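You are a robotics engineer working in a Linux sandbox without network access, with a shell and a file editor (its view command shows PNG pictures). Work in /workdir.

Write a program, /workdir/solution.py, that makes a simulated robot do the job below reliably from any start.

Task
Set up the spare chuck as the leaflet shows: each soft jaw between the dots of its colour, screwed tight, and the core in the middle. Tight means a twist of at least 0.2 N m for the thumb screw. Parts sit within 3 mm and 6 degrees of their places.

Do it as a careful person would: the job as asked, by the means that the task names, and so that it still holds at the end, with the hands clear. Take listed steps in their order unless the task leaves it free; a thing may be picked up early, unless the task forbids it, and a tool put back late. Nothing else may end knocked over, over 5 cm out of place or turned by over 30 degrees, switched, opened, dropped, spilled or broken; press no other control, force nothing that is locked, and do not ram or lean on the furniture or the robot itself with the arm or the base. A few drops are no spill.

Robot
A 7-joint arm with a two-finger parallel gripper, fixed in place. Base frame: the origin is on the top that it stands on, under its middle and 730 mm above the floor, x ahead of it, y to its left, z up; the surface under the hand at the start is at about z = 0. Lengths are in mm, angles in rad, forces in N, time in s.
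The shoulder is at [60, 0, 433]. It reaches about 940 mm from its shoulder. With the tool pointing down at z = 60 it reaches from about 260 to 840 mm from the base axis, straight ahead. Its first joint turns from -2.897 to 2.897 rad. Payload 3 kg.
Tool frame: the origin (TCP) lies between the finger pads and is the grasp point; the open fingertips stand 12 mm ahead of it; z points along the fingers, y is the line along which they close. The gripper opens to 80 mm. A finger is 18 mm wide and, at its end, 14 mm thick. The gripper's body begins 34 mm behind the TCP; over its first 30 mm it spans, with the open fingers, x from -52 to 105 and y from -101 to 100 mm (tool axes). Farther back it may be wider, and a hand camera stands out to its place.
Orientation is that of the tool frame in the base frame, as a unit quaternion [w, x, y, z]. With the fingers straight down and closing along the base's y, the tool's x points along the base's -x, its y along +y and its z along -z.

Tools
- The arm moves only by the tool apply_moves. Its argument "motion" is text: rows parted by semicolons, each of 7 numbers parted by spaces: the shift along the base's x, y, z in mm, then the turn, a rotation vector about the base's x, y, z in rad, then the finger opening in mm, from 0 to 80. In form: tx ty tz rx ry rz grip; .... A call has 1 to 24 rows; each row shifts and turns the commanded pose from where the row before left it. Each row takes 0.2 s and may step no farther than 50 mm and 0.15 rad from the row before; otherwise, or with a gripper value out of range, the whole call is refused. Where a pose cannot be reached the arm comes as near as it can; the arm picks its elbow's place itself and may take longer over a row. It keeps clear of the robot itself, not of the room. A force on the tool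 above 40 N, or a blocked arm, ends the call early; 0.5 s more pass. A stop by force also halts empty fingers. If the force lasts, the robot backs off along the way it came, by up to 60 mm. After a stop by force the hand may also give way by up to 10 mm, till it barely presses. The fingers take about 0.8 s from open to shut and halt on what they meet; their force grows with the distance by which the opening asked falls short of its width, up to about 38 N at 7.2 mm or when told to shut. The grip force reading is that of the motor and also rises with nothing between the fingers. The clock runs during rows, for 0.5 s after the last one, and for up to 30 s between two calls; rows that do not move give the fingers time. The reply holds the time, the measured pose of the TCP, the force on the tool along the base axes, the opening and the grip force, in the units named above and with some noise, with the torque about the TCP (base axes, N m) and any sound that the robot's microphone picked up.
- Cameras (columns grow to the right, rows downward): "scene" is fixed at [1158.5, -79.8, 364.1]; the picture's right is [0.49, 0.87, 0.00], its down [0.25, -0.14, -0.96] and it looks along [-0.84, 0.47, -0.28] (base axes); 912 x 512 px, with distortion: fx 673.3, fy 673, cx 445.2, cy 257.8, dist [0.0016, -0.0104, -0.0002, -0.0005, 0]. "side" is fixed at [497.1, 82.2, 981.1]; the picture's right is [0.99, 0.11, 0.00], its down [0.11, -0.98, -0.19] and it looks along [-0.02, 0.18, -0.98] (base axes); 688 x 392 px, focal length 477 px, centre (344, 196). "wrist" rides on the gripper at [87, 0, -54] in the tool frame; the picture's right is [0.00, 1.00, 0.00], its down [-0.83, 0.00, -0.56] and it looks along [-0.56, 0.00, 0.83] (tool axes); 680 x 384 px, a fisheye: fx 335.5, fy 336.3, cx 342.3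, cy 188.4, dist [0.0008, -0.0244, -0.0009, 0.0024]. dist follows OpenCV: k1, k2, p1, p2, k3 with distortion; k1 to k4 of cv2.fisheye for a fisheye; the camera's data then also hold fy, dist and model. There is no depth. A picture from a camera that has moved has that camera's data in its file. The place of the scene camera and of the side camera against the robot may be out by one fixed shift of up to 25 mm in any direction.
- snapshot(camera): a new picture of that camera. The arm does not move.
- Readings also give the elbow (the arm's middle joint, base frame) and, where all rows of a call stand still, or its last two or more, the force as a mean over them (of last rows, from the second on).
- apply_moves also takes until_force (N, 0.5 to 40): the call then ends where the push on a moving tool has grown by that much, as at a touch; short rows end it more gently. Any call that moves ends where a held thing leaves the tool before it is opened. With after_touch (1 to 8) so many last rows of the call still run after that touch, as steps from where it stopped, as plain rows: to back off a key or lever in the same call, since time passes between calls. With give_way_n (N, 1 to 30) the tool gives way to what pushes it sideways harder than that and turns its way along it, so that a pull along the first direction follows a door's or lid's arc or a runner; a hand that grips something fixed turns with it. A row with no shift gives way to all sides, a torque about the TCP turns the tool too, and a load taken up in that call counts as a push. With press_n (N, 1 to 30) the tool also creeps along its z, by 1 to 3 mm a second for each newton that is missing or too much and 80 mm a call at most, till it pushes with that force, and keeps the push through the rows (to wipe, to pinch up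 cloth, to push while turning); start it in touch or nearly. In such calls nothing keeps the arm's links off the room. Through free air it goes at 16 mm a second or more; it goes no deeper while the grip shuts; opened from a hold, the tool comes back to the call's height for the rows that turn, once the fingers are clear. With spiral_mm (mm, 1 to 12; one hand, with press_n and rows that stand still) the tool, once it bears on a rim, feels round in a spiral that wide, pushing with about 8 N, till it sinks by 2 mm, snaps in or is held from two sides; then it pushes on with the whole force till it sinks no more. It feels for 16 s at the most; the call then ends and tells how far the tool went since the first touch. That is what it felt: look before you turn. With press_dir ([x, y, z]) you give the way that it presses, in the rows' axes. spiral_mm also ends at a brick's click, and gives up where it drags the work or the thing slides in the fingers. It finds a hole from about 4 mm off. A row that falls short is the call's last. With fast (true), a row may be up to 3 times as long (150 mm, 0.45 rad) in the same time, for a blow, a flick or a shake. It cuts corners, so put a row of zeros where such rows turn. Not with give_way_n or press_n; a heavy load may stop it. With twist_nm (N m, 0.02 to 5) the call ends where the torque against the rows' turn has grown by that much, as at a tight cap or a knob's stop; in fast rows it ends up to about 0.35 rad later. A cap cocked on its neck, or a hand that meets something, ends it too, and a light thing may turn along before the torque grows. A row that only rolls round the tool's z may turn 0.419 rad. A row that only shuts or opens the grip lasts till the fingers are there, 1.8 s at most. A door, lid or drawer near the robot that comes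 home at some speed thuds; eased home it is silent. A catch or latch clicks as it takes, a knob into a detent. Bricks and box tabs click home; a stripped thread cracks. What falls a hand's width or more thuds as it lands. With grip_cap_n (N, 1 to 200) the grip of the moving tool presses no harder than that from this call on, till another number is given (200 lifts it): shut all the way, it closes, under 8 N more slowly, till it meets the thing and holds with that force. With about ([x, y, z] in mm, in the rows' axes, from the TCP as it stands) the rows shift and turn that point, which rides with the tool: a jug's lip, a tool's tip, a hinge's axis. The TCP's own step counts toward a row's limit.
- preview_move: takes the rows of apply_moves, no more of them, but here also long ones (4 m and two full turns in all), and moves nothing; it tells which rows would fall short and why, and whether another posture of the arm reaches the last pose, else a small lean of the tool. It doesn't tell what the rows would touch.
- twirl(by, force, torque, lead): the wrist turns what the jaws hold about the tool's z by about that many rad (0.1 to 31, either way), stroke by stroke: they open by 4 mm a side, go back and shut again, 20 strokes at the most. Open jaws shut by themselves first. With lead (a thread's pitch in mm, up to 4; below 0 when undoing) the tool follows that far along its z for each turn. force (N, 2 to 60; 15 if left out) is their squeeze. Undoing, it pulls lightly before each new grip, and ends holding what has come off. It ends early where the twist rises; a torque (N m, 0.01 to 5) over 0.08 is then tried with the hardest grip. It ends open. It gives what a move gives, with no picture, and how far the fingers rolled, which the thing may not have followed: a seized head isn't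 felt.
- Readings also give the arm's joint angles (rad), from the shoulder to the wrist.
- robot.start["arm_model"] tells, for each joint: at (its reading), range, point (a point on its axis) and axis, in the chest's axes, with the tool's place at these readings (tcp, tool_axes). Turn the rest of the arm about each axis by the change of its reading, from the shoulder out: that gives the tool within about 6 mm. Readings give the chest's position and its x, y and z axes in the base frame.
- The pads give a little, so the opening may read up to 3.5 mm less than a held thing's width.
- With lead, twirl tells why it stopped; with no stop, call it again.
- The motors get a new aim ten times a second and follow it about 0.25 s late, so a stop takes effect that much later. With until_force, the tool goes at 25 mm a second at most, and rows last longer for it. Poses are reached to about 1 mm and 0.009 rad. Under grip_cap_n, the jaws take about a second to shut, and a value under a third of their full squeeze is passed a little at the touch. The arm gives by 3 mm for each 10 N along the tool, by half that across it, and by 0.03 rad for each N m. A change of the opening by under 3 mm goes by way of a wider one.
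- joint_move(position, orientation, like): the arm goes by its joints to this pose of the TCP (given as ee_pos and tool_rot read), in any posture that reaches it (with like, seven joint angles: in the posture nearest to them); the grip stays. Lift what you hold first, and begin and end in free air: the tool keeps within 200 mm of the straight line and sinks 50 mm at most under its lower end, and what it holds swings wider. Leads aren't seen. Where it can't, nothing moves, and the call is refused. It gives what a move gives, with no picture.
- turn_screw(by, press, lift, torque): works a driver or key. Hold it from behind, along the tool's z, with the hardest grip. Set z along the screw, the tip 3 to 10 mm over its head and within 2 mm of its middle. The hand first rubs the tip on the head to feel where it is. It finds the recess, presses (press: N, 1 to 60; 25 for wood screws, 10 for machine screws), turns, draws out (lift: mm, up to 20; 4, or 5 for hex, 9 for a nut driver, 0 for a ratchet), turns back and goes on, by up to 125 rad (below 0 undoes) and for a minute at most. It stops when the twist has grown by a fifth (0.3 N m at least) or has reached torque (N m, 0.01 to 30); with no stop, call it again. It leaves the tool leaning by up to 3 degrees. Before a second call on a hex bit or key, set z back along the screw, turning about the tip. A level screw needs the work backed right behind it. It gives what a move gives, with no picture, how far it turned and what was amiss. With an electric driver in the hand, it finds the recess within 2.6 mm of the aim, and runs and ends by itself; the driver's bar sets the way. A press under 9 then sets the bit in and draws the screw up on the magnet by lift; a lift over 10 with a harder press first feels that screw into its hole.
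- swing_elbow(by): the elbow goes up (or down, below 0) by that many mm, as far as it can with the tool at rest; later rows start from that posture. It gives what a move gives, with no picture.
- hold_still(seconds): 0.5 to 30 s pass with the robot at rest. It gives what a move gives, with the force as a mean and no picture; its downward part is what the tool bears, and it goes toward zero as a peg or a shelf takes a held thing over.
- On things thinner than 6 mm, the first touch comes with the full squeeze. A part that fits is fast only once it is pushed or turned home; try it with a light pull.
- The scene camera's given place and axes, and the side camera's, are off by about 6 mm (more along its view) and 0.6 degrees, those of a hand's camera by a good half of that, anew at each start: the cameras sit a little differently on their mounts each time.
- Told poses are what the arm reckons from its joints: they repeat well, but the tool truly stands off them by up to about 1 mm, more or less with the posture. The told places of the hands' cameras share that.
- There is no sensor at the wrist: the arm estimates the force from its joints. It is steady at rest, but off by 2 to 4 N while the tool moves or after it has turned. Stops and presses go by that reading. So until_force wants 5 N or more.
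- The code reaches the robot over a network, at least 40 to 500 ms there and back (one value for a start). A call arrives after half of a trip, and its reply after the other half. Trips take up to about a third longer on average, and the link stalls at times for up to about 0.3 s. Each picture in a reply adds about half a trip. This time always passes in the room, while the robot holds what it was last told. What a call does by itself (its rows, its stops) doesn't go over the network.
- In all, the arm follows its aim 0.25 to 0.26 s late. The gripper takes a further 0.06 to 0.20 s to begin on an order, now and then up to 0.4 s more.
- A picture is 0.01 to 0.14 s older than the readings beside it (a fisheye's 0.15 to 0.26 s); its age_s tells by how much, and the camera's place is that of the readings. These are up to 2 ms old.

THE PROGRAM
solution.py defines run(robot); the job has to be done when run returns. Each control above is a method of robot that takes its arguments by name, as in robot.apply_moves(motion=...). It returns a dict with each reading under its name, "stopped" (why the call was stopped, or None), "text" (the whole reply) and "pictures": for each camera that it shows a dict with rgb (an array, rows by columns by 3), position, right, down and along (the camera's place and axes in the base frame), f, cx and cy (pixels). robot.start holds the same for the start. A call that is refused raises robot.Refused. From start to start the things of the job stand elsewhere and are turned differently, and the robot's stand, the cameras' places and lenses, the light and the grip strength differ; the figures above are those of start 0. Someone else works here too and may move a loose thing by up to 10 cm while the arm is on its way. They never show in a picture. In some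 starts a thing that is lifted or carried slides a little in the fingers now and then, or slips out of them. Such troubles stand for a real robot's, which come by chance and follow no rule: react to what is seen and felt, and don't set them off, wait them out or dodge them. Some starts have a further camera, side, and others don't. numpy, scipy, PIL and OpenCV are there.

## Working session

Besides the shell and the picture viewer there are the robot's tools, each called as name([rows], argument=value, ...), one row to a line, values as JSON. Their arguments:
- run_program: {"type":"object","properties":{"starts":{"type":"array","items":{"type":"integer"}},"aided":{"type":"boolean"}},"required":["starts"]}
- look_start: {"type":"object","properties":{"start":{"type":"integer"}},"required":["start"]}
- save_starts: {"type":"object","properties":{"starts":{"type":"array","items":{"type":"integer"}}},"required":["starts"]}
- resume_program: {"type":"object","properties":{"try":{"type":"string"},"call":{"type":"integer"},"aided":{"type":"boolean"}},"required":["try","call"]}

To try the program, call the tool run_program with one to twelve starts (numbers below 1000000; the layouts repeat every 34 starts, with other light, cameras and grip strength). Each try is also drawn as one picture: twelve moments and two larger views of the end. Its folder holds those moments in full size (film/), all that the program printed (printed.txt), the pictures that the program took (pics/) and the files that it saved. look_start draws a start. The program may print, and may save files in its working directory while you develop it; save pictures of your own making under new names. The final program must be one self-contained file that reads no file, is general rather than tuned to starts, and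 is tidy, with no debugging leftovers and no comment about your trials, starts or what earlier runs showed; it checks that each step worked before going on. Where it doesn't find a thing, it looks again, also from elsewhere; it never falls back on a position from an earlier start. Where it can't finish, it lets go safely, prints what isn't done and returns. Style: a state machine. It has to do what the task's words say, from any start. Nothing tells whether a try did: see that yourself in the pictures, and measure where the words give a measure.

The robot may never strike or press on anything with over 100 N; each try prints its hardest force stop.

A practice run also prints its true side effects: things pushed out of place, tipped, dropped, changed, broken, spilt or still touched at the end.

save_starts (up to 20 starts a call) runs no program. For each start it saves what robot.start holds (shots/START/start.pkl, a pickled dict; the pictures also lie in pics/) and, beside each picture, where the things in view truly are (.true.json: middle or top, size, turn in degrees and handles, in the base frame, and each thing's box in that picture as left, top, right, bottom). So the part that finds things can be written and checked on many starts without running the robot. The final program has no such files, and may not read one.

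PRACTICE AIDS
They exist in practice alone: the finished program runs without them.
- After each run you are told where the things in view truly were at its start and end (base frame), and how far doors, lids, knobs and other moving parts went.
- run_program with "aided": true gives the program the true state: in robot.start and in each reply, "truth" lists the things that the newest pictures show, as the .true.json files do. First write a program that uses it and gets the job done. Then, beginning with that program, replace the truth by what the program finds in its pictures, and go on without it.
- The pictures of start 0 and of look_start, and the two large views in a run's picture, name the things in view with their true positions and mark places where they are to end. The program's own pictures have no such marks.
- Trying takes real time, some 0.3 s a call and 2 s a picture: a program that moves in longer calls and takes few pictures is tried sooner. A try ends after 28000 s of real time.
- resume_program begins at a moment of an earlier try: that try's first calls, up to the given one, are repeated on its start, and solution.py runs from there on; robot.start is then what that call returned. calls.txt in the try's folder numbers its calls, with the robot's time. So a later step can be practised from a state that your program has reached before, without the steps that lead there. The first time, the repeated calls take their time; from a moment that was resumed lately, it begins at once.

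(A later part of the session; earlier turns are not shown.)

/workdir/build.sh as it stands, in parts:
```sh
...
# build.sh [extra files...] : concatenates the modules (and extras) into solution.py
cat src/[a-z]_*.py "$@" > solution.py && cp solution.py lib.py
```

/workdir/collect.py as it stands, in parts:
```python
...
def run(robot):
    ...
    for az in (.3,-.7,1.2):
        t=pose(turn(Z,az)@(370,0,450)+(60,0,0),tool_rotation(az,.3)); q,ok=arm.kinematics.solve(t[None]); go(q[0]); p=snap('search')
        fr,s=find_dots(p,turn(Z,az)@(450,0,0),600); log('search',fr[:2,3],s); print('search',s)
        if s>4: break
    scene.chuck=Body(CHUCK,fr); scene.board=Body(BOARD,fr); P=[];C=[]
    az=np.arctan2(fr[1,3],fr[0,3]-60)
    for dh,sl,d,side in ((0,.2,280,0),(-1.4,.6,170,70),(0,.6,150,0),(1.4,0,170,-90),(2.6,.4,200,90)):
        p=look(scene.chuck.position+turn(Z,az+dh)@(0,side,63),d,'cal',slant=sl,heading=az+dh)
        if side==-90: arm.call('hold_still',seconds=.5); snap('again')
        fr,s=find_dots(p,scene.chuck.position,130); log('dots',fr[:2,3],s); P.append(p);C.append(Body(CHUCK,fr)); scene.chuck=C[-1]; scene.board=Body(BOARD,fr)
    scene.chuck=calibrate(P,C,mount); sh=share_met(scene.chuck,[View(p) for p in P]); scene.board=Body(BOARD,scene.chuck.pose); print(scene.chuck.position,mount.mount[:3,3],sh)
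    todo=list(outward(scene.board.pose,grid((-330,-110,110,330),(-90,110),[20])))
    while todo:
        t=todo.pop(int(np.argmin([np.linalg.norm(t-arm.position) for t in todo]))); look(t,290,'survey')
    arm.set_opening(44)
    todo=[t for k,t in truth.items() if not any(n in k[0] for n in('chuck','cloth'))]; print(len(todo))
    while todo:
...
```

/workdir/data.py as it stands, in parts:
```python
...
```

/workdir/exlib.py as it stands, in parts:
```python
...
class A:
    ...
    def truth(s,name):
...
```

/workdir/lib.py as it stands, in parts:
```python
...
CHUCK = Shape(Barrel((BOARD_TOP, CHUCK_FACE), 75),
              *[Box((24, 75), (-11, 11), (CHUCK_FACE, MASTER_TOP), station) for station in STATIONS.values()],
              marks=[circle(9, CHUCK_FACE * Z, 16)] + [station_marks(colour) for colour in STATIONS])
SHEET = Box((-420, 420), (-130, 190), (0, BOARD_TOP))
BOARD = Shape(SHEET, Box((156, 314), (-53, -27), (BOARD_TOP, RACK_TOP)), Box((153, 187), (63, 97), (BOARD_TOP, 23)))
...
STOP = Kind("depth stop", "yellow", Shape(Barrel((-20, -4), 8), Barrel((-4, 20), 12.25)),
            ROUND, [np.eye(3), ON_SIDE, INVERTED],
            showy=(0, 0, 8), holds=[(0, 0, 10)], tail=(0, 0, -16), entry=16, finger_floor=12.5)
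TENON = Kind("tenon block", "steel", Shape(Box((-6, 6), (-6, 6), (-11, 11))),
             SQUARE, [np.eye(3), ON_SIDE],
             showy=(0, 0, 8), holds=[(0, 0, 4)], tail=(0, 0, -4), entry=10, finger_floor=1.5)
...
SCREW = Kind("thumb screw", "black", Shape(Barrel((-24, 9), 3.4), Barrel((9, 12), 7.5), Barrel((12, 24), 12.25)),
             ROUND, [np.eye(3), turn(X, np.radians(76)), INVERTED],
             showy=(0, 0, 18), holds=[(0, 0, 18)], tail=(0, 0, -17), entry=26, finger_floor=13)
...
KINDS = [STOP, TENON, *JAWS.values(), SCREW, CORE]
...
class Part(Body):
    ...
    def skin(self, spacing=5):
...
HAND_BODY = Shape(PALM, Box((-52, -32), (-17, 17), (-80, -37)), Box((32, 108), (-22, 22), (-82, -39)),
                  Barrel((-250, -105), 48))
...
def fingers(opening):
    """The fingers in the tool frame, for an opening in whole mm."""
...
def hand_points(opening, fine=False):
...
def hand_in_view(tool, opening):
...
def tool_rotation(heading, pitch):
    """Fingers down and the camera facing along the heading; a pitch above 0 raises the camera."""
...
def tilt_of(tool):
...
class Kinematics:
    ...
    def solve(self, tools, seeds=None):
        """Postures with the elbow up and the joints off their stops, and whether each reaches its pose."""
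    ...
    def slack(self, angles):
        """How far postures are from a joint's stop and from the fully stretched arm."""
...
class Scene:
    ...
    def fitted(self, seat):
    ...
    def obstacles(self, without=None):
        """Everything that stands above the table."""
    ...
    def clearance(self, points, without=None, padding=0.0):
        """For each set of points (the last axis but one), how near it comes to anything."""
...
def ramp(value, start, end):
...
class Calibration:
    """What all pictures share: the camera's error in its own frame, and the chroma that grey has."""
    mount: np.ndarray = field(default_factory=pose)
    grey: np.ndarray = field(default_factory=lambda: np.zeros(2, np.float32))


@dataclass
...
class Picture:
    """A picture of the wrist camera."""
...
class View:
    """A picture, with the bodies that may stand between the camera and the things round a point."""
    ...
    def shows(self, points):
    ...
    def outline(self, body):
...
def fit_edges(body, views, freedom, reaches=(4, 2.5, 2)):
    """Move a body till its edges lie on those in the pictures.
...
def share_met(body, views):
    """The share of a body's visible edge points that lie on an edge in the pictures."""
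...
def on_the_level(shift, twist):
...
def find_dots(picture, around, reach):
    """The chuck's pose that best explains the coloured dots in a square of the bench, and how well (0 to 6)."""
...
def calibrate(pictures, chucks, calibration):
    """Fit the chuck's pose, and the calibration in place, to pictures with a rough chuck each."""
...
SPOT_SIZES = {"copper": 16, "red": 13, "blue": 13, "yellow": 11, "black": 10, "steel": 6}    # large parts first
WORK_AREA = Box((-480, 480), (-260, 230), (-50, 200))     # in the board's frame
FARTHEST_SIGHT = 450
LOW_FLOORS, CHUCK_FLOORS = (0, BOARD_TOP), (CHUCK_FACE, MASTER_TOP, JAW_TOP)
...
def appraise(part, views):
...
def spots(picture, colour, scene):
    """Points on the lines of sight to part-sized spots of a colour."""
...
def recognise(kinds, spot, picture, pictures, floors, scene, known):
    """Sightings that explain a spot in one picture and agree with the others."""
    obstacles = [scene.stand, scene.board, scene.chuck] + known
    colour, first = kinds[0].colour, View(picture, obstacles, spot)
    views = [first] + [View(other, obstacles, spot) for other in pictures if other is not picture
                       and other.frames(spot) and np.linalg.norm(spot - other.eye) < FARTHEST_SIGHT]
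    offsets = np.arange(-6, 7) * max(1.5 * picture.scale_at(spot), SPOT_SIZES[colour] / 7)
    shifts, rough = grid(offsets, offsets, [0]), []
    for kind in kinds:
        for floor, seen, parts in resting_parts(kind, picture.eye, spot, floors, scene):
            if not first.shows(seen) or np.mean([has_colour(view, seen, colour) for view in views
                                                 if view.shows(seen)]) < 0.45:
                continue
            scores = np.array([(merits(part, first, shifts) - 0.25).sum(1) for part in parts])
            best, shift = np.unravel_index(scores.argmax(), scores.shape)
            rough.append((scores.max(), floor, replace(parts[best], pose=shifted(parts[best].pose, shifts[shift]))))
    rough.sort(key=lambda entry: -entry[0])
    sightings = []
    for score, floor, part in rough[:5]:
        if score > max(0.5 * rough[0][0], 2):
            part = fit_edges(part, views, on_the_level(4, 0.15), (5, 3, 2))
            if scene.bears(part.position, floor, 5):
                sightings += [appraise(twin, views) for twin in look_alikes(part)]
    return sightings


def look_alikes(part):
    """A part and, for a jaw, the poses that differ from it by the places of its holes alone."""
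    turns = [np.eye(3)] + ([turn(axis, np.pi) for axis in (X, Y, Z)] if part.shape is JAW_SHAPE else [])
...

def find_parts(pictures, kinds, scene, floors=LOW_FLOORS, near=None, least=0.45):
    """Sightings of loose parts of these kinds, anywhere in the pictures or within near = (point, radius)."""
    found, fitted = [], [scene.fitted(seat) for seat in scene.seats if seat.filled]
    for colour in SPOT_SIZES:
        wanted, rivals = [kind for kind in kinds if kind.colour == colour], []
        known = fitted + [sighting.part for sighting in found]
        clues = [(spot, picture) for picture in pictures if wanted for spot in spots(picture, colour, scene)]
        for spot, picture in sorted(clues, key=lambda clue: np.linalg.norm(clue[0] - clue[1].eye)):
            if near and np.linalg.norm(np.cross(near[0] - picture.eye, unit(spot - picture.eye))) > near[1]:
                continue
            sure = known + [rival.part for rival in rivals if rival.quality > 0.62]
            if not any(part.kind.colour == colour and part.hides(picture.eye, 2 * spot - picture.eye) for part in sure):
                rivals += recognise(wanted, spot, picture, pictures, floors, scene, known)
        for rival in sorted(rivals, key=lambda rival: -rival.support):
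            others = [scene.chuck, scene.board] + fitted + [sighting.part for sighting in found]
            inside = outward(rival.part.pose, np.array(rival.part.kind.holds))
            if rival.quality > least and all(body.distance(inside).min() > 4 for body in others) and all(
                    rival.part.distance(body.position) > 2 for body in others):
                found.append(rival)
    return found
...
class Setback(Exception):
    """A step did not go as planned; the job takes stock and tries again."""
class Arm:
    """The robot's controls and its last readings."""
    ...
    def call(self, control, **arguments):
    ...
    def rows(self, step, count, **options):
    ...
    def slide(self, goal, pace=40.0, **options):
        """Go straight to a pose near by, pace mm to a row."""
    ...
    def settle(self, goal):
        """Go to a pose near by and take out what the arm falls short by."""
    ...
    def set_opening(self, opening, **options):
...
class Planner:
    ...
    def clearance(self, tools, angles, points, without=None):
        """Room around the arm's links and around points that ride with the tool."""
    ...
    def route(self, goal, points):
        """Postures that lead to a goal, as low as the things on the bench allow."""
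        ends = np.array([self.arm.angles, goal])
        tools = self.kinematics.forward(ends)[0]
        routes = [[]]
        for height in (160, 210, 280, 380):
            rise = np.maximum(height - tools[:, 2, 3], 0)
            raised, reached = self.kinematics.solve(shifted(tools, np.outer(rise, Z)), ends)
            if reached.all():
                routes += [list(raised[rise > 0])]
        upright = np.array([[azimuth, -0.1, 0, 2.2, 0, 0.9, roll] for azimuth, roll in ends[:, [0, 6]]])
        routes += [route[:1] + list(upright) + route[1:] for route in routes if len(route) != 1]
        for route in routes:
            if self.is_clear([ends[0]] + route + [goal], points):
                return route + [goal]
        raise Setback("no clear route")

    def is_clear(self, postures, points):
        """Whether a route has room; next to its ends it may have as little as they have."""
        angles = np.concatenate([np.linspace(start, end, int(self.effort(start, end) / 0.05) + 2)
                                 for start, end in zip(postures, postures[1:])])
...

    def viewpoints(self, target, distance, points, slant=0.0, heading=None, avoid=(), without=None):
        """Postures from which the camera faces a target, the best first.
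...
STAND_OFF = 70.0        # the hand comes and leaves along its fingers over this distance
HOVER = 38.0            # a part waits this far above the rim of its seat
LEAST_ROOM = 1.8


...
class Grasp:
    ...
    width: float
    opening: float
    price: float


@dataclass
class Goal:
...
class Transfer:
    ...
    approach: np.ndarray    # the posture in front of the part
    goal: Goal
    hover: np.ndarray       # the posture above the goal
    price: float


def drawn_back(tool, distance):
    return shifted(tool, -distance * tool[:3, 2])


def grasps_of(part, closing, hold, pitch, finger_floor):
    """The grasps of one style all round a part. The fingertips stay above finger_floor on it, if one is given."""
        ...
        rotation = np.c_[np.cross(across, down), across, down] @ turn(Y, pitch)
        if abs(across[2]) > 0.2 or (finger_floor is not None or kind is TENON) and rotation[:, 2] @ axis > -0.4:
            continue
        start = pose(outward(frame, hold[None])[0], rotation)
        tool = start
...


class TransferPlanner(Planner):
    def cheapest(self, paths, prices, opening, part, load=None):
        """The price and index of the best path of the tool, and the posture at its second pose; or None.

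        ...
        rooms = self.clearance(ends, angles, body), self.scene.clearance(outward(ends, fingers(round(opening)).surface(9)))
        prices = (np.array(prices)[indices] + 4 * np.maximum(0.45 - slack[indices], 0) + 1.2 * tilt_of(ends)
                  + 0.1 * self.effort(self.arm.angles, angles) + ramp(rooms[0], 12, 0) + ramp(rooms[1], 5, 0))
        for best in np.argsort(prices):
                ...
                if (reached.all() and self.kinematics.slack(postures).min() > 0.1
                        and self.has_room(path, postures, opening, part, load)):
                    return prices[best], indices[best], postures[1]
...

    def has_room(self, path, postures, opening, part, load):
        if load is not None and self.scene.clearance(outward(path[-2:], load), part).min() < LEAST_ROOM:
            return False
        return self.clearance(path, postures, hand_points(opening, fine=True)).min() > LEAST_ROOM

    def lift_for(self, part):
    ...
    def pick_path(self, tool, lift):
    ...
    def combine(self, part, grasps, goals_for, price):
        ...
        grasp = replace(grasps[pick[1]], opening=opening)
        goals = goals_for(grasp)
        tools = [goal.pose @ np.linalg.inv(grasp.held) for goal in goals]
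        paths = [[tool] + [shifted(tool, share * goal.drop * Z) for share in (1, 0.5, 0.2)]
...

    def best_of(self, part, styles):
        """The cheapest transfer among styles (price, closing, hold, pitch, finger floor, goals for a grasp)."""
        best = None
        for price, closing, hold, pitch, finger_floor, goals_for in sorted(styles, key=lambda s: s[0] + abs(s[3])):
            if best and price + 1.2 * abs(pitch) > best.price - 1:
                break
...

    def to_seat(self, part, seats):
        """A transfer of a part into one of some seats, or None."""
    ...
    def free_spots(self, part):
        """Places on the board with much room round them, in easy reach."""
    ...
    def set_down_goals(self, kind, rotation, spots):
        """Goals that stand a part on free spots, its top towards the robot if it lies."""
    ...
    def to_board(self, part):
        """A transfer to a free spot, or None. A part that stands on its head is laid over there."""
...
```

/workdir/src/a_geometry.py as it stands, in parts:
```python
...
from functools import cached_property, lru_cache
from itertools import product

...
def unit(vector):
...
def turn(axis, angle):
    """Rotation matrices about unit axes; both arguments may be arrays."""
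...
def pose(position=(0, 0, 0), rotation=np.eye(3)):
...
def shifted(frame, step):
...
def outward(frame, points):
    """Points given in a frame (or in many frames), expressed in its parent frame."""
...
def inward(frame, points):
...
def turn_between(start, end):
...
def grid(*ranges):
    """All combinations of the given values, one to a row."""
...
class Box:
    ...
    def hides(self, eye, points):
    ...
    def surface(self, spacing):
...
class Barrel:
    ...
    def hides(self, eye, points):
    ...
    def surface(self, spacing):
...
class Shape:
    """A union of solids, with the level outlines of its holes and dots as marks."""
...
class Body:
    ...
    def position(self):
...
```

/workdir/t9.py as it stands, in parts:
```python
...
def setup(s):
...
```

```bash
cd /workdir && export OMP_NUM_THREADS=1 OPENBLAS_NUM_THREADS=1 && python3 - <<'E'
s=open('src/h_transfers.py').read()
s=s.replace('''        if abs(across[2]) > 0.2 or (finger_floor is not None or kind is TENON) and rotation[:, 2] @ axis > -0.4:
            continue
''','''        upside_down = rotation[:, 2] @ axis > -0.4 if finger_floor is not None else kind is TENON and axis[2] < -0.5
        if abs(across[2]) > 0.2 or upside_down:
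            continue
''')
s=s.replace("+ 1.2 * tilt_of(ends)\n","+ tilt_price(tilt_of(ends))\n")
s=s.replace('''def drawn_back(''','''def tilt_price(tilt):
    return 0.6 * np.abs(tilt) + 1.2 * tilt ** 2


def drawn_back(''',1)
s=s.replace('''key=lambda s: s[0] + abs(s[3])):
            if best and price + 1.2 * abs(pitch) > best.price - 1:''','''key=lambda s: s[0] + tilt_price(s[3])):
            if best and price + tilt_price(pitch) > best.price - 1:''')
old=s[s.index('        goals = goals_for(grasp)\n'):s.index('    def best_of')]
new='''        transfer = Transfer(part, grasp, lift, pick[2], price + pick[0])
        return self.aimed(transfer, goals_for(grasp))

    def aimed(self, transfer, goals):
        """A transfer with the best of some goals, or None."""
        tools = [goal.pose @ np.linalg.inv(transfer.grasp.held) for goal in goals]
        paths = [[tool] + [shifted(tool, share * goal.drop * Z) for share in (1, 0.5, 0.2)]
                 + [drawn_back(tool, distance) for distance in (15, 40, STAND_OFF)] for tool, goal in zip(tools, goals)]
        put = self.cheapest(paths, [goal.price for goal in goals], transfer.grasp.width + RELEASE, transfer.part)
        return put and replace(transfer, goal=goals[put[1]], hover=put[2], price=transfer.price + put[0])

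'''
s=s.replace(old,new)
s=s.replace('''    goal: Goal
    hover: np.ndarray       # the posture above the goal
    price: float
''','''    price: float
    goal: Goal = None
    hover: np.ndarray = None    # the posture above the goal
''')
s=s.replace("LEAST_ROOM = 1.8\n","RELEASE = 9.0           # the fingers open by this much to let go\nLEAST_ROOM = 1.8\n")
s=s.replace('''    def has_room(self, path, postures, opening, part, load):
        if load is not None and self.scene.clearance(outward(path[-2:], load), part).min() < LEAST_ROOM:
            return False
        return self.clearance(path, postures, hand_points(opening, fine=True)).min() > LEAST_ROOM
''','''    def room_along(self, path, postures, opening, part, load=None):
        room = self.clearance(path, postures, hand_points(opening, fine=True)).min()
        return room if load is None else min(room, self.scene.clearance(outward(path[-2:], load), part).min())
''')
s=s.replace("and self.has_room(path, postures, opening, part, load)):","and self.room_along(path, postures, opening, part, load) > LEAST_ROOM):")
s+='''
    def put_back(self, transfer):
        """The transfer of a part in the hand to a free spot, lying as it was taken; or None."""
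        rotation = (transfer.grasp.tool @ transfer.grasp.held)[:3, :3]
        return self.aimed(transfer, self.set_down_goals(transfer.part.kind, rotation, self.free_spots(transfer.part)))
'''
open('src/h_transfers.py','w').write(s)
s=open('src/f_parts.py').read()
s=s.replace('''WORK_AREA = Box((-480, 480), (-260, 230), (-50, 200))     # in the board's frame
''','''WORK_AREA = Box((-560, 560), (-340, 330), (-50, 200))     # in the board's frame
WHITE_PAPER = Shape(Box((-62, 62), (-131, -104), (0, 50)), Box((-222, 222), (198, 330), (0, 50)))
''')
s=s.replace('''                sightings += [appraise(twin, views) for twin in look_alikes(part)]
    return sightings
''','''                sightings += [appraise(twin, views) for twin in look_alikes(part)]
    for sighting in sightings:      # print on the label and the leaflet can pass for a tenon block
        if colour == "steel" and WHITE_PAPER.distance(inward(scene.board.pose, sighting.part.position)) < 0:
            sighting.quality -= 0.15
    return sightings
''')
s=s.replace("least=0.45):","least=0.5):")
open('src/f_parts.py','w').write(s)
s=open('src/g_motion.py').read()
s=s.replace("for height in (160, 210, 280, 380):","for height in (125, 160, 210, 280, 380):")
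open('src/g_motion.py','w').write(s)
E
cat > src/j_job.py <<'E'
# ---------------------------------------------------------------------------------------------
# The job
# ---------------------------------------------------------------------------------------------

SEARCH_AZIMUTHS = (0.3, -0.7, 1.2, -1.6, 2.1)
# Views of the chuck that calibrate the camera: turn from the chuck's azimuth, slant, distance, aim to the side.
CALIBRATION_VIEWS = ((0, 0.2, 280, 0), (-1.4, 0.6, 170, 70), (0, 0.6, 150, 0), (1.4, 0, 170, -90), (2.6, 0.4, 200, 90))
SURVEY_TARGETS = grid((-330, -110, 110, 330), (-90, 110), [20])
SEARCH_CELLS = grid(np.arange(-540, 541, 40), np.arange(-320, 321, 40), [22])
THREAD_PITCH, THREAD_TRAVEL, TIGHTENING_TORQUE = 1.25, 7.0, 0.3
MOST_SETBACKS, MOST_SEARCH_VIEWS, MOST_PICKS = 30, 30, 40


class State(Enum):
    FIND_CHUCK = auto()
    SURVEY = auto()
    CHOOSE = auto()
    SEARCH = auto()
    APPROACH = auto()
    PICK = auto()
    INSERT = auto()
    SET_DOWN = auto()
    CHECK_SEAT = auto()
    TIGHTEN = auto()
    RECOVER = auto()
    TAKE_STOCK = auto()
    FINAL_CHECK = auto()
    PARK = auto()
    DONE = auto()


class Job:
    """The state machine: each state is the method of the same name and returns the next state."""

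    def __init__(self, robot):
        self.arm, self.scene, self.calibration = Arm(robot), Scene(), Calibration()
        self.planner = TransferPlanner(self.arm, self.scene)
        self.transfer = None
        self.held = None            # the part in the hand, in the tool's frame
        self.lead = None            # where a missing part was last
        self.fresh = []             # parts seen from close by since the last pick
        self.tight = []             # seats whose screws are tight
        self.setbacks = self.picks = 0

    def run(self):
        state = State.FIND_CHUCK
        while state is not State.DONE:
            try:
                state = getattr(self, state.name.lower())()
            except Setback as setback:
                print(f"{state.name.lower()}: {setback}")
                self.setbacks += 1
                state = (State.DONE if state is State.PARK
                         else State.RECOVER if self.setbacks < MOST_SETBACKS else State.PARK)
        undone = [seat.name + (" (not tight)" if seat.filled else "") for seat in self.scene.seats if not self.is_done(seat)]
        print("Not done: " + ", ".join(undone) if undone else "The chuck is set up.")

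    # ----- What the states share -----

    def is_done(self, seat):
        return seat.filled and (seat.kind is not SCREW or seat in self.tight)

    def open_seats(self, kind):
        return [seat for seat in self.scene.seats if seat.kind is kind and not seat.filled]

    def current_step(self):
        return next((step for step in self.scene.steps if not all(map(self.is_done, step))), [])

    def riders(self):
        """Points that ride with the tool."""
        points = hand_points(self.arm.width)
        return points if self.held is None else np.r_[points, self.held.skin(8)]

    def travel(self, goal):
        for posture in self.planner.route(goal, self.riders()):
            self.arm.swing(posture)

    def snap(self):
        self.arm.call("hold_still", seconds=0.5)
        data = self.arm.robot.snapshot(camera="wrist")["pictures"]["wrist"]
        return Picture(data, self.calibration, hand_in_view(self.arm.tool, self.arm.width))

    def look(self, target, distance, **wishes):
        """A list with one picture of a target, or an empty one if the camera can't get to see it."""
        for posture in islice(self.planner.viewpoints(target, distance, self.riders(), **wishes), 4):
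            if self.planner.has_route(posture, self.riders()):
                self.travel(posture)
                return [self.snap()]
        return []

    def look_round(self, target, distance, count, **wishes):
        """Pictures of a target from different sides."""
        pictures = []
        for _ in range(count):
            pictures += self.look(target, distance, slant=0.45, avoid=[picture.eye for picture in pictures], **wishes)
        return pictures

    def views(self, pictures, body):
        """Pictures as views of a body, with all else that may hide it."""
        others = [other for other in self.scene.obstacles(body) if not isinstance(other, Part)
                  or np.linalg.norm(other.position - body.position) > 9]
        if self.held is not None and body is self.scene.chuck:
            others.append(replace(self.held, pose=self.arm.tool @ self.held.pose))
        return [View(picture, others, None if body is self.scene.chuck else body.position) for picture in pictures]

    def see_chuck(self, pictures):
        """Correct the chuck's pose from pictures of it."""
        views = self.views(pictures, self.scene.chuck)
        chuck = fit_edges(self.scene.chuck, views, on_the_level(2, 0.02), (6, 3, 2))
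        if share_met(chuck, views) < 0.4:
            raise Setback("the chuck is not seen where it was")
        self.scene.chuck = chuck

    def see_seated(self, seat, pictures, raised=0.0):
        """The part in a seat as the pictures show it, or None if they don't show it there."""
        expected = self.scene.fitted(seat)
        expected.pose = shifted(expected.pose, raised * Z)
        views = self.views(pictures, expected)
        part = fit_edges(expected, views, np.diag([1, 1, 0.7, 0.01, 0.01, 0.03]))
        sighting = appraise(part, views)
        in_place = (np.linalg.norm(part.position - expected.position) < 2.7
                    and np.linalg.norm(turn_between(expected.pose, part.pose)) < 0.1)
        return sighting if in_place and sighting.quality > 0.45 else None

    def screw_height(self, seat, pictures):
        """How far a screw stands above its tight position, or None if it is not in its hole."""
        sightings = [self.see_seated(seat, pictures, raised) for raised in np.linspace(0, THREAD_TRAVEL, 4)]
        best = max(filter(None, sightings), key=lambda sighting: sighting.support, default=None)
        return best and best.part.position[2] - self.scene.fitted(seat).position[2]

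    def is_filled(self, seat, pictures):
        return (self.screw_height if seat.kind is SCREW else self.see_seated)(seat, pictures) is not None

    def view_seat(self, seat, side=0.0):
        """A slanting picture of a seat from outside the chuck, or from that far round."""
        place = self.scene.fitted(seat)
        heading = np.arctan2(place.pose[1, 0], place.pose[0, 0]) + np.pi + side
        top = place.position * (1, 1, 0) + Z * (place.skin()[:, 2].max() + 8)
        return self.look(top, 150, slant=0.6, heading=heading)

    def note(self, sightings):
        """Enter sightings among the loose parts, in place of what they overlap or make too many."""
        for sighting in sorted(sightings, key=lambda sighting: sighting.support):
            part = sighting.part
            others = [other for other in self.scene.loose if other.distance(part.position) > 5]
            alike = [other for other in others if other.kind is part.kind]
            spare = alike[:max(len(alike) - len(self.open_seats(part.kind)), 0)]
            self.scene.loose = [other for other in others if other not in spare] + [part]

    def wanted_kinds(self):
        return [kind for kind in KINDS if self.open_seats(kind)]

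    def inspect(self, point, floors=LOW_FLOORS):
        """Look closely round a point and enter the parts there; they are returned."""
        pictures = self.look_round(point, 190, 2)
        sightings = find_parts(pictures, self.wanted_kinds(), self.scene, floors, near=(point, 130))
        self.note(sightings)
        self.fresh += [sighting.part for sighting in sightings]
        return [sighting.part for sighting in sightings]

    def check_grip(self):
        if not -4 < self.arm.width - self.transfer.grasp.width < 2:
            raise Setback(f"the fingers are {self.arm.width:.0f} mm apart, not on the {self.transfer.part.kind.name}")

    def see_in_hand(self, picture):
        """Correct the pose of the part in the hand from a picture of it."""
        tool = self.arm.tool
        part = replace(self.held, pose=tool @ self.held.pose)
        freedom = np.array([[*0.8 * tool[:3, 0], 0, 0, 0], [*0.3 * tool[:3, 1], 0, 0, 0], [*1.5 * Z, 0, 0, 0],
                            [0, 0, 0, *0.04 * tool[:3, 1]]])
        part = fit_edges(part, [View(picture)], freedom, (8, 4, 2.5))
        self.held = replace(part, pose=np.linalg.inv(tool) @ part.pose)

    def let_go(self):
        """Open the fingers a little and draw them back."""
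        self.arm.set_opening(self.transfer.grasp.width + RELEASE)
        self.held = None
        self.arm.slide(drawn_back(self.arm.tool, 20), pace=8)
        self.arm.slide(drawn_back(self.arm.tool, 45))

    # ----- The states -----

    def find_chuck(self):
        for azimuth in SEARCH_AZIMUTHS:
            heading = turn(Z, azimuth)
            tool = pose(heading @ (370, 0, 450) + (60, 0, 0), tool_rotation(azimuth, 0.3))
            self.travel(self.arm.kinematics.solve(tool[None])[0][0])
            frame, score = find_dots(self.snap(), heading @ (450, 0, 0), 600)
            if score > 4:
                break
        else:
            raise Setback("the chuck is not in sight")
        self.scene.chuck, self.scene.board = Body(CHUCK, frame), Body(BOARD, frame)
        azimuth, pictures, chucks = np.arctan2(frame[1, 3], frame[0, 3]), [], []
        for swing, slant, distance, side in CALIBRATION_VIEWS:
            target = self.scene.chuck.position + turn(Z, azimuth + swing) @ (0, side, 63)
            for picture in self.look(target, distance, slant=slant, heading=azimuth + swing):
                frame, score = find_dots(picture, self.scene.chuck.position, 130)
                if score > 3.5:
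                    self.scene.chuck, self.scene.board = Body(CHUCK, frame), Body(BOARD, frame)
                    pictures.append(picture)
                    chucks.append(self.scene.chuck)
        if len(pictures) < 3:
            raise Setback("too few pictures show the chuck")
        chuck = calibrate(pictures, chucks, self.calibration)
        if share_met(chuck, [View(picture) for picture in pictures]) < 0.55:
            raise Setback("the pictures of the chuck disagree")
        self.scene.chuck, self.scene.board = chuck, Body(BOARD, chuck.pose)
        self.calibration.done = True
        return State.SURVEY

    def survey(self):
        targets, pictures = list(outward(self.scene.board.pose, SURVEY_TARGETS)), []
        while targets:
            nearest = np.argmin(np.linalg.norm(np.array(targets) - self.arm.position, axis=1))
            pictures += self.look(targets.pop(nearest), 290)
        self.scene.loose = []
        self.note(find_parts(pictures, self.wanted_kinds(), self.scene))
        return State.CHOOSE

    def choose(self):
        """Plan the next transfer of the step in hand; parts that lie go first, as few seats suit them."""
        step = self.current_step()
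        if not step:
            return State.FINAL_CHECK
        if any(seat.filled and not self.is_done(seat) for seat in step):
            return State.TIGHTEN
        if self.picks >= MOST_PICKS:
            return State.PARK
        parts = [part for part in self.scene.loose if any(seat.kind is part.kind and not seat.filled for seat in step)]
        parts.sort(key=lambda part: (part not in self.fresh, abs(part.pose[2, 2]) > 0.9))
        for part in parts:
            self.transfer = self.planner.to_seat(part, self.open_seats(part.kind)) or self.planner.to_board(part)
            if self.transfer:
                return State.APPROACH
        for part in parts:
            print(f"choose: no way to take the {part.kind.name} as it was seen")
            self.lead = part.position
            self.scene.loose.remove(part)
        self.setbacks += 3 * bool(parts)
        return State.SEARCH if self.setbacks < MOST_SETBACKS else State.PARK

    def search(self):
        """Look for a part of the step in hand: where one was last, then wherever has been seen least."""
        kinds = [seat.kind for seat in self.current_step() if not seat.filled]
        cells = outward(self.scene.board.pose, SEARCH_CELLS)
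        cells = cells[self.scene.clearance(cells[:, None]) > 4]
        seen = 0.006 * np.maximum(SHEET.distance(inward(self.scene.board.pose, cells)), 0)
        clues = []
        if self.lead is not None:
            seen += np.linalg.norm((cells - self.lead)[:, :2], axis=1) / 500
            clues = [self.lead]
        eyes, self.lead = [], None
        for _ in range(MOST_SEARCH_VIEWS):
            for clue in clues:
                on_chuck = self.scene.chuck.distance(clue) < 90
                if any(part.kind in kinds for part in self.inspect(clue, LOW_FLOORS + CHUCK_FLOORS * bool(on_chuck))):
                    return State.CHOOSE
            cell, clues = seen.argmin(), []
            seen += 0.5 * (np.linalg.norm(cells - cells[cell], axis=1) < 50)
            for picture in self.look(cells[cell], 240, avoid=eyes):
                eyes.append(picture.eye)
                shown = View(picture, self.scene.obstacles()).shows(cells)
                seen += shown * ramp(np.linalg.norm(cells - picture.eye, axis=1), 340, 240)
                clues = [sighting.part.position for sighting in find_parts([picture], kinds, self.scene, least=0.42)]
        print(f"search: no {kinds[0].name} is to be found")
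        return State.PARK

    def approach(self):
        """Go in front of the part and take a last look at it and at what is round it."""
        transfer, arm = self.transfer, self.arm
        arm.set_opening(transfer.grasp.opening)
        self.travel(transfer.approach)
        picture, part = self.snap(), transfer.part
        views = self.views([picture], part)
        hidden = len(views[0].outline(part).points) < 0.6 * len(View(picture).outline(part).points)
        if not (hidden and part in self.fresh):
            seen = fit_edges(part, views, on_the_level(3, 0.1), (8, 4, 2.5, 2))
            if hidden or appraise(seen, views).quality < 0.55:
                print(f"approach: the {part.kind.name} is not seen where it was")
                self.scene.loose.remove(part)
                self.lead, self.setbacks = part.position, self.setbacks + 1
                return State.SEARCH if self.setbacks < MOST_SETBACKS else State.PARK
            transfer.grasp.tool = seen.pose @ np.linalg.inv(part.pose) @ transfer.grasp.tool
            part.pose = seen.pose
        sightings = find_parts([picture], self.wanted_kinds(), self.scene, near=(part.position, 130), least=0.62,
                               known=self.scene.loose)
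        self.note(sightings)
        path = np.array(self.planner.pick_path(transfer.grasp.tool, transfer.lift))
        postures = arm.kinematics.solve(path, np.tile(arm.angles, (len(path), 1)))[0]
        if self.planner.room_along(path, postures, transfer.grasp.opening, part) < 0.5:
            self.fresh.append(part)
            self.setbacks += 1
            return State.CHOOSE
        return State.PICK

    def pick(self):
        transfer, arm = self.transfer, self.arm
        tool = transfer.grasp.tool
        self.picks, self.fresh, self.lead = self.picks + 1, [], transfer.part.position
        self.scene.loose.remove(transfer.part)
        arm.settle(drawn_back(tool, 32))
        arm.slide(tool, pace=5, until_force=8)
        if arm.stopped and np.linalg.norm(arm.position - tool[:3, 3]) > 2.5:
            raise Setback(f"the hand met something on its way to the {transfer.part.kind.name}")
        held = transfer.grasp.held.copy()
        held[[0, 2], 3] = inward(arm.tool, transfer.part.position)[[0, 2]]
        arm.set_opening(0)
        self.check_grip()
        self.held = replace(transfer.part, pose=held)
        for goal in (shifted(tool, transfer.lift * Z), drawn_back(shifted(tool, transfer.lift * Z), 50)):
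            arm.slide(goal, pace=12)
            if arm.stopped:
                raise Setback(f"lifting was stopped: {arm.stopped}")
        self.check_grip()
        return State.INSERT if transfer.goal.seat else State.SET_DOWN

    def insert(self):
        transfer, arm = self.transfer, self.arm
        goal, entry = transfer.goal, transfer.part.kind.entry
        place = np.linalg.inv(self.scene.chuck.pose) @ shifted(goal.pose, -goal.rise * Z)
        self.travel(transfer.hover)
        for _ in range(3):
            picture = self.snap()
            self.check_grip()
            self.see_in_hand(picture)
            self.see_chuck([picture])
            home = self.scene.chuck.pose @ place @ np.linalg.inv(self.held.pose)
            arm.slide(shifted(home, (entry + 9) * Z), pace=5, until_force=10)
            arm.settle(shifted(home, (entry + 4) * Z))
            arm.slide(shifted(home, (goal.rise or -2) * Z), pace=5, until_force=6)
            if arm.position[2] - home[2, 3] > goal.rise + 2:
                arm.rows(np.zeros(6), 5, press_n=8, press_dir=[0, 0, -1], spiral_mm=3.5)
            self.check_grip()
            if arm.position[2] - home[2, 3] < min(goal.rise + 3, entry - 3):
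                self.let_go()
                return State.CHECK_SEAT
            print(f"insert: the {goal.seat.name} does not go in")
            arm.slide(shifted(home, (entry + HOVER) * Z), pace=10)
        raise Setback(f"the {goal.seat.name} did not go in")

    def set_down(self):
        transfer, arm = self.transfer, self.arm
        self.travel(transfer.hover)
        picture = self.snap()
        self.check_grip()
        self.see_in_hand(picture)
        tool = transfer.goal.pose @ np.linalg.inv(self.held.pose)
        arm.slide(shifted(tool, 15 * Z), pace=12)
        arm.slide(shifted(tool, -2 * Z), pace=3, until_force=5)
        self.let_go()
        self.lead = transfer.goal.pose[:3, 3]
        return State.SEARCH

    def check_seat(self):
        seat = self.transfer.goal.seat
        for side in (0, 1.6):
            pictures = self.view_seat(seat, side)
            seat.filled = True
            self.see_chuck(pictures)
            seat.filled = self.is_filled(seat, pictures)
            if seat.filled:
                print(f"{seat.name}: in place")
                self.lead = None
                return State.CHOOSE
        self.lead = self.scene.fitted(seat).position
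        raise Setback(f"the {seat.name} is not seen in its place")

    def tighten(self):
        arm = self.arm
        seat = next(seat for seat in self.current_step() if seat.filled and not self.is_done(seat))
        arm.set_opening(38)
        head = self.scene.fitted(seat).position + (24 + THREAD_TRAVEL) * Z
        tools = pose(head, tool_rotation(np.arange(24) * np.pi / 12, 0))
        choice = self.planner.cheapest([[tool, drawn_back(tool, 60)] for tool in tools], np.zeros(24), 38, None)
        if choice is None:
            raise Setback(f"the {seat.name} is out of reach")
        self.travel(choice[2])
        above, felt = drawn_back(tools[choice[1]], 60), False
        for _ in range(7):
            pictures = [self.snap()]
            self.see_chuck(pictures)
            height = self.screw_height(seat, pictures)
            if height is None:
                raise Setback(f"the {seat.name} is not seen in its hole")
            if felt and height < 2:
                print(f"{seat.name}: tight")
                self.tight.append(seat)
                return State.CHOOSE
            tool = pose(self.scene.fitted(seat).position + (24 + max(height, 2.5)) * Z, above[:3, :3])
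            arm.settle(shifted(tool, 20 * Z))
            arm.slide(tool, pace=5, until_force=8)
            if arm.stopped:
                raise Setback(f"the hand met something on its way to the {seat.name}")
            arm.call("twirl", by=18, force=15, torque=TIGHTENING_TORQUE, lead=THREAD_PITCH)
            felt = "torque asked" in (arm.stopped or "")
            arm.set_opening(38)
            arm.slide(shifted(arm.tool, 20 * Z), pace=10)
            arm.slide(above)
        raise Setback(f"the {seat.name} does not get tight")

    def recover(self):
        """Get the hand free, and put down what it still holds."""
        arm = self.arm
        holding = self.held is not None and -4 < arm.width - self.transfer.grasp.width < 2
        if holding:
            arm.slide(shifted(arm.tool, 30 * Z), pace=8, until_force=15)
            transfer = self.planner.put_back(self.transfer)
            if transfer:
                self.transfer = transfer
                return State.SET_DOWN
        if self.held is not None:
            self.lead, self.held = arm.position * (1, 1, 0) + 25 * Z, None
        arm.set_opening(max(arm.width + RELEASE, 30))
        if self.scene.clearance(outward(arm.tool, self.riders())) < 25:
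            arm.slide(drawn_back(arm.tool, 60), pace=10)
        return State.TAKE_STOCK if self.calibration.done else State.FIND_CHUCK

    def take_stock(self):
        """Find the chuck anew and see which seats of the steps so far are filled."""
        scene = self.scene
        for picture in self.look(scene.chuck.position + 80 * Z, 280):
            frame, score = find_dots(picture, scene.chuck.position, 150)
            if score > 3.5:
                scene.chuck = Body(CHUCK, frame)
        pictures = self.look_round(scene.chuck.position + 110 * Z, 150, 2)
        self.see_chuck(pictures)
        for seat in self.current_step():
            seat.filled = self.is_filled(seat, pictures)
        return State.CHOOSE if self.lead is None else State.SEARCH

    def final_check(self):
        pictures = self.look_round(self.scene.chuck.position + 130 * Z, 140, 3)
        self.see_chuck(pictures)
        for seat in self.scene.seats:
            if seat.kind not in (STOP, TENON):
                seat.filled = self.is_filled(seat, pictures)
        return State.CHOOSE if self.current_step() else State.PARK

    def park(self):
        arm = self.arm
        arm.set_opening(max(arm.width + RELEASE, 40))
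        arm.slide(drawn_back(arm.tool, 50), pace=10)
        arm.slide(shifted(arm.tool, max(260 - arm.position[2], 0) * Z))
        return State.DONE


def run(robot):
    Job(robot).run()
E
python3 - <<'E'
s=open('src/a_geometry.py').read()
s=s.replace("from itertools import product","from itertools import islice, product"); open('src/a_geometry.py','w').write(s)
s=open('src/e_pictures.py').read()
s=s.replace('''    grey: np.ndarray = field(default_factory=lambda: np.zeros(2, np.float32))
''','''    grey: np.ndarray = field(default_factory=lambda: np.zeros(2, np.float32))
    done: bool = False
'''); open('src/e_pictures.py','w').write(s)
s=open('src/g_motion.py').read()
s=s.replace('''    def is_clear(self''','''    def has_route(self, goal, points):
        try:
            return bool(self.route(goal, points))
        except Setback:
            return False

    def is_clear(self'''); open('src/g_motion.py','w').write(s)
s=open('src/f_parts.py').read()
old=s[s.index('def find_parts'):]
new='''def find_parts(pictures, kinds, scene, floors=LOW_FLOORS, near=None, least=0.5, known=()):
    """Sightings of loose parts of these kinds but for those known, anywhere or within near = (point, radius)."""
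    found, taken = [], list(known) + [scene.fitted(seat) for seat in scene.seats if seat.filled]
    for colour in SPOT_SIZES:
        wanted, rivals = [kind for kind in kinds if kind.colour == colour], []
        clues = [(spot, picture) for picture in pictures if wanted for spot in spots(picture, colour, scene)]
        for spot, picture in sorted(clues, key=lambda clue: np.linalg.norm(clue[0] - clue[1].eye)):
            if near and np.linalg.norm(np.cross(near[0] - picture.eye, unit(spot - picture.eye))) > near[1]:
                continue
            sure = taken + [rival.part for rival in rivals if rival.quality > 0.62]
            if not any(part.kind.colour == colour and part.hides(picture.eye, 2 * spot - picture.eye) for part in sure):
                rivals += recognise(wanted, spot, picture, pictures, floors, scene, taken)
        for rival in sorted(rivals, key=lambda rival: -rival.support):
            inside = outward(rival.part.pose, np.array(rival.part.kind.holds))
            if rival.quality > least and all(body.distance(inside).min() > 4 and rival.part.distance(body.position) > 2
                                             for body in [scene.chuck, scene.board] + taken):
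                found.append(rival)
                taken.append(rival.part)
    return found
'''
s=s.replace(old,new); open('src/f_parts.py','w').write(s)
E
cat > dev.py <<'E'


# ---- development logging (never part of the final file)
import pickle, time as _time, builtins as _b
np.set_printoptions(precision=2, suppress=True, linewidth=220)
_LOG = open('log.txt', 'w'); _META = []; _CLOCK = [0.0]
def log(*a): _b.print('%.0f' % _CLOCK[0], *a, file=_LOG, flush=True)
def print(*a):
    log('PRINT', *a); s = ' '.join(map(str, a))
    if not s.endswith(('in place', ': tight')): _b.print('%.0f' % _CLOCK[0], s[:130])
_call = Arm.call
def _logged(self, control, **k):
    o = _call(self, control, **k); _CLOCK[0] = o['time']
    if control != 'hold_still':
        log('   ', control, {a: b for a, b in k.items() if a not in ('motion', 'position', 'orientation', 'like')} or '', self.position, 'F', self.force, 'Tz', self.torque[2], 'w', self.width, o.get('heard') or '', (self.stopped or '')[:110])
    return o
Arm.call = _logged
def _snap(self):
    self.arm.call('hold_still', seconds=0.5)
    o = self.arm.robot.snapshot(camera='wrist'); d = o['pictures']['wrist']
    _META.append(dict(tag=self._state, tool=self.arm.tool, width=self.arm.width, truth=o.get('truth'), cam={k: v for k, v in d.items() if k != 'rgb'},
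        mount=self.calibration.mount, grey=self.calibration.grey, chuck=self.scene.chuck and self.scene.chuck.pose, board=self.scene.board and self.scene.board.pose,
        filled=[s.filled for s in self.scene.seats], loose=[(p.kind.name, p.pose) for p in self.scene.loose], time=_CLOCK[0],
        held=self.held and (self.held.kind.name, self.held.pose), part=self.transfer and (self.transfer.part.kind.name, self.transfer.part.pose),
        seat=self.transfer and self.transfer.goal.seat and self.transfer.goal.seat.name))
    pickle.dump(_META, open('meta.pkl', 'wb')); log('    snap', len(_META) - 1)
    for t in o.get('truth') or []:
        if 'size' in t and self.held is not None and np.linalg.norm(np.array(t['centre']) - self.arm.position) < 45:
            log('    TRUE in hand', t['name'], inward(self.arm.tool, np.array(t['centre'])), 'tilt', t['tilt'])
    return Picture(d, self.calibration, hand_in_view(self.arm.tool, self.arm.width))
Job.snap = _snap
def _wrap(name, after=None):
    f = getattr(Job, name)
    def g(self, *a, **k):
        if after is None: self._state = name; log('STATE', name)
        before = (self.held and self.held.pose, self.scene.chuck); t0 = _time.process_time()
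        r = f(self, *a, **k)
        if after: after(self, r, before, *a)
        elif name == 'choose' and r is State.APPROACH:
            t = self.transfer; log('  plan', t.part.kind.name, t.part.position, 'up %.2f' % t.part.pose[2, 2], 'pitch %.0f' % np.degrees(np.arcsin(t.grasp.tool[2, 0])), 'place %.0f' % np.degrees(tilt_of(t.goal.pose @ np.linalg.inv(t.grasp.held))), t.goal.seat and t.goal.seat.name, 'rise', t.goal.rise, 'open %.0f' % t.grasp.opening, '$%.1f' % t.price, 'cpu %.1f' % (_time.process_time() - t0))
        return r
    setattr(Job, name, g)
for _s in State:
    if _s is not State.DONE: _wrap(_s.name.lower())
_wrap('see_in_hand', lambda j, r, b, *a: log('  in hand', b[0][:3, 3], '->', j.held.position, 'turn', np.degrees(turn_between(b[0], j.held.pose))))
_wrap('see_chuck', lambda j, r, b, *a: log('  chuck', j.scene.chuck.position, 'moved', j.scene.chuck.position - b[1].position, np.degrees(turn_between(b[1].pose, j.scene.chuck.pose))[2].round(2), 'met %.2f' % share_met(j.scene.chuck, j.views(a[0], j.scene.chuck))))
_wrap('see_seated', lambda j, r, b, *a: log('  seated', a[0].name, a[2:], r and ('q%.2f s%.0f' % (r.quality, r.support), inward(j.scene.fitted(a[0]).pose, r.part.position))))
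_wrap('note', lambda j, r, b, *a: a[0] and log('  note', '; '.join('%s %s up%.1f q%.2f' % (s.part.kind.name[:5], s.part.position.round(), s.part.pose[2, 2], s.quality) for s in a[0])))
E
./build.sh dev.py; python3 -c "import ast;ast.parse(open('solution.py').read())"; sed -i 's#cat src/\[a-z\]_\*.py "$@" > solution.py && cp solution.py lib.py#cat src/[a-z]_*.py > lib.py \&\& cat lib.py "$@" > solution.py#' build.sh; ./build.sh dev.py; cat build.sh; sed -i 's/^KINDS=/ALL_KINDS=list(KINDS)\nKINDS=/' data.py; timeout 200 python3 t9.py 9 15 13
```

```text
#!/bin/sh
# build.sh [extra files...] : concatenates the modules (and extras) into solution.py
cat src/[a-z]_*.py > lib.py && cat lib.py "$@" > solution.py
9 3s FAIL tenon block [230. 139.   6.]
15 5s FAIL tenon block [320. 137.   6.]; ten p55>55 r0 $7.0
13 11s ten p-10>10 r0 $2.1; ten p35>35 r0 $3.3; ten p35>35 r0 $2.7; STAGE thu p40>26 r0 $4.6; thu p-10>66 r0 $4.2
```

run_program(starts=[10], aided=true)

```text
start 10: the program ran to its end; ended at 489 s after 388 calls; force stops 0; side effects: none; picture: runs/012_start10/film.png
truly, at the start (base frame, mm): depth stop middle [608.0, 186.0, 28.0], turned -113.0 degrees; tenon block middle [603.0, 324.0, 19.0], turned 125.0 degrees; red soft jaw middle [251.0, 343.0, 20.0], turned 93.0 degrees; tenon block middle [401.0, 444.0, 19.0], turned -17.0 degrees; yellow soft jaw middle [135.0, 357.0, 20.0], turned 168.0 degrees; tenon block middle [140.0, 434.0, 19.0], turned -21.0 degrees; blue soft jaw middle [307.0, 362.0, 20.0], turned 106.0 degrees; round mould core middle [740.0, 370.0, 35.0], turned 0.0 degrees; thumb screw middle [638.0, 266.0, 33.0], turned 118.0 degrees; thumb screw middle [705.0, 250.0, 33.0], turned 0.0 degrees; thumb screw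 middle [770.0, 250.0, 33.0], turned 0.0 degrees; spare chuck middle [470.0, 290.0, 35.0], turned 0.0 degrees; chuck kit board middle [470.0, 320.0, 21.0], turned 0.0 degrees
truly, at the end (base frame, mm): depth stop middle [470.0, 290.0, 52.0], turned -25.0 degrees; tenon block middle [603.0, 324.0, 19.0], turned 125.0 degrees; red soft jaw middle [251.0, 343.0, 20.0], turned 93.0 degrees; tenon block middle [401.0, 444.0, 19.0], turned -17.0 degrees; yellow soft jaw middle [135.0, 357.0, 20.0], turned 168.0 degrees; tenon block middle [140.0, 434.0, 19.0], turned -21.0 degrees; blue soft jaw middle [307.0, 362.0, 20.0], turned 106.0 degrees; round mould core middle [740.0, 370.0, 35.0], turned 0.0 degrees; thumb screw middle [638.0, 266.0, 33.0], turned 118.0 degrees; thumb screw middle [705.0, 250.0, 33.0], turned 0.0 degrees; thumb screw middle [770.0, 250.0, 33.0], turned 0.0 degrees; spare chuck middle [470.0, 290.0, 35.0], turned 0.0 degrees; chuck kit board middle [470.0, 320.0, 21.0], turned 0.0 degrees; chuck leaflet middle [470.0, 593.0, 133.0], turned 0.0 degrees
84 approach: no clear route
98 approach: no clear route
112 approach: no clear route
125 approach: no clear route
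139 approach: no clear route
152 approach: no clear route
166 approach: no clear route
180 approach: no clear route
193 approach: no clear route
208 approach: no clear route
222 approach: no clear route
235 approach: no clear route
249 approach: no clear route
264 approach: no clear route
277 approach: no clear route
291 approach: no clear route
305 approach: no clear route
319 approach: no clear route
333 approach: no clear route
347 approach: no clear route
361 approach: no clear route
375 approach: no clear route
389 approach: no clear route
402 approach: no clear route
416 approach: no clear route
430 approach: no clear route
444 approach: no clear route
458 approach: no clear route
471 approach: no clear route
485 approach: no clear route
489 Not done: tenon block at red, tenon block at yellow, tenon block at blue, red soft jaw, yellow soft jaw, blue soft jaw, thumb scre
```

```bash
cd /workdir && export OMP_NUM_THREADS=1 OPENBLAS_NUM_THREADS=1 && timeout 100 python3 - <<'E'
from t9 import *
for s in (9,15):
    arm,sc,pl=setup(s); p=[p for p in sc.loose if p.kind is TENON and abs(p.pose[2,2])<.5][0]
    print([t for t in truth(s) if t['name']=='tenon block' and t['tilt']>30], p.pose[:3,2], inward(sc.board.pose,p.position), sc.stand.distance(p.position))
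    for pitch in (0,20,40):
        G=grasps_of(p,Y,np.array([0,0,4.]),np.radians(pitch),None)
        T=np.array([g.tool for g in G]); a,ok=arm.kinematics.solve(T)
        print(pitch,ok,arm.kinematics.slack(a),pl.clearance(T,a,HAND_BODY.surface(24)),sc.clearance(outward(T,fingers(23).surface(9))))
E
```

```text
[{'name': 'tenon block', 'centre': [230.0, 139.0, 6.0], 'size': [12.0, 12.0, 22.0], 'yaw': 139.0, 'tilt': 90, 'foot_top_z': [0.0, 12.0], 'box': [257, 295, 274, 307]}] [0.66 0.75 0.  ] [-240. -151.    6.] 104.41384007879415
0 [False False False False] [0. 0. 0. 0.] [-11.58 -19.49 -11.53 -19.54] [-2.5  -0.16 -2.5  -0.16]
20 [False  True  True False] [0.   0.2  0.22 0.  ] [-87.68  -3.89   1.36 -91.33] [-2.42  2.01 -2.5   0.66]
40 [False  True  True False] [0.   0.41 0.43 0.  ] [-119.09    4.4     4.4  -117.71] [-0.02  2.5   0.12  0.86]
[{'name': 'tenon block', 'centre': [320.0, 137.0, 6.0], 'size': [12.0, 12.0, 22.0], 'yaw': -91.0, 'tilt': 90, 'foot_top_z': [0.0, 12.0], 'box': [313, 317, 331, 328]}] [-1.    0.02  0.  ] [-150. -153.    6.] 183.98980950041772
0 [ True  True  True  True] [0.18 0.2  0.18 0.2 ] [36.89 36.89 36.89 36.89] [-2.5 -2.5 -2.5 -2.5]
20 [ True False False  True] [0.38 0.   0.   0.4 ] [26.77  2.46 -4.16 26.81] [-2.5 -2.5 -2.5 -2.5]
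40 [ True  True  True  True] [0.6  0.27 0.28 0.62] [8.3  6.63 6.53 8.42] [-2.5 -2.5 -2.5 -2.5]
```

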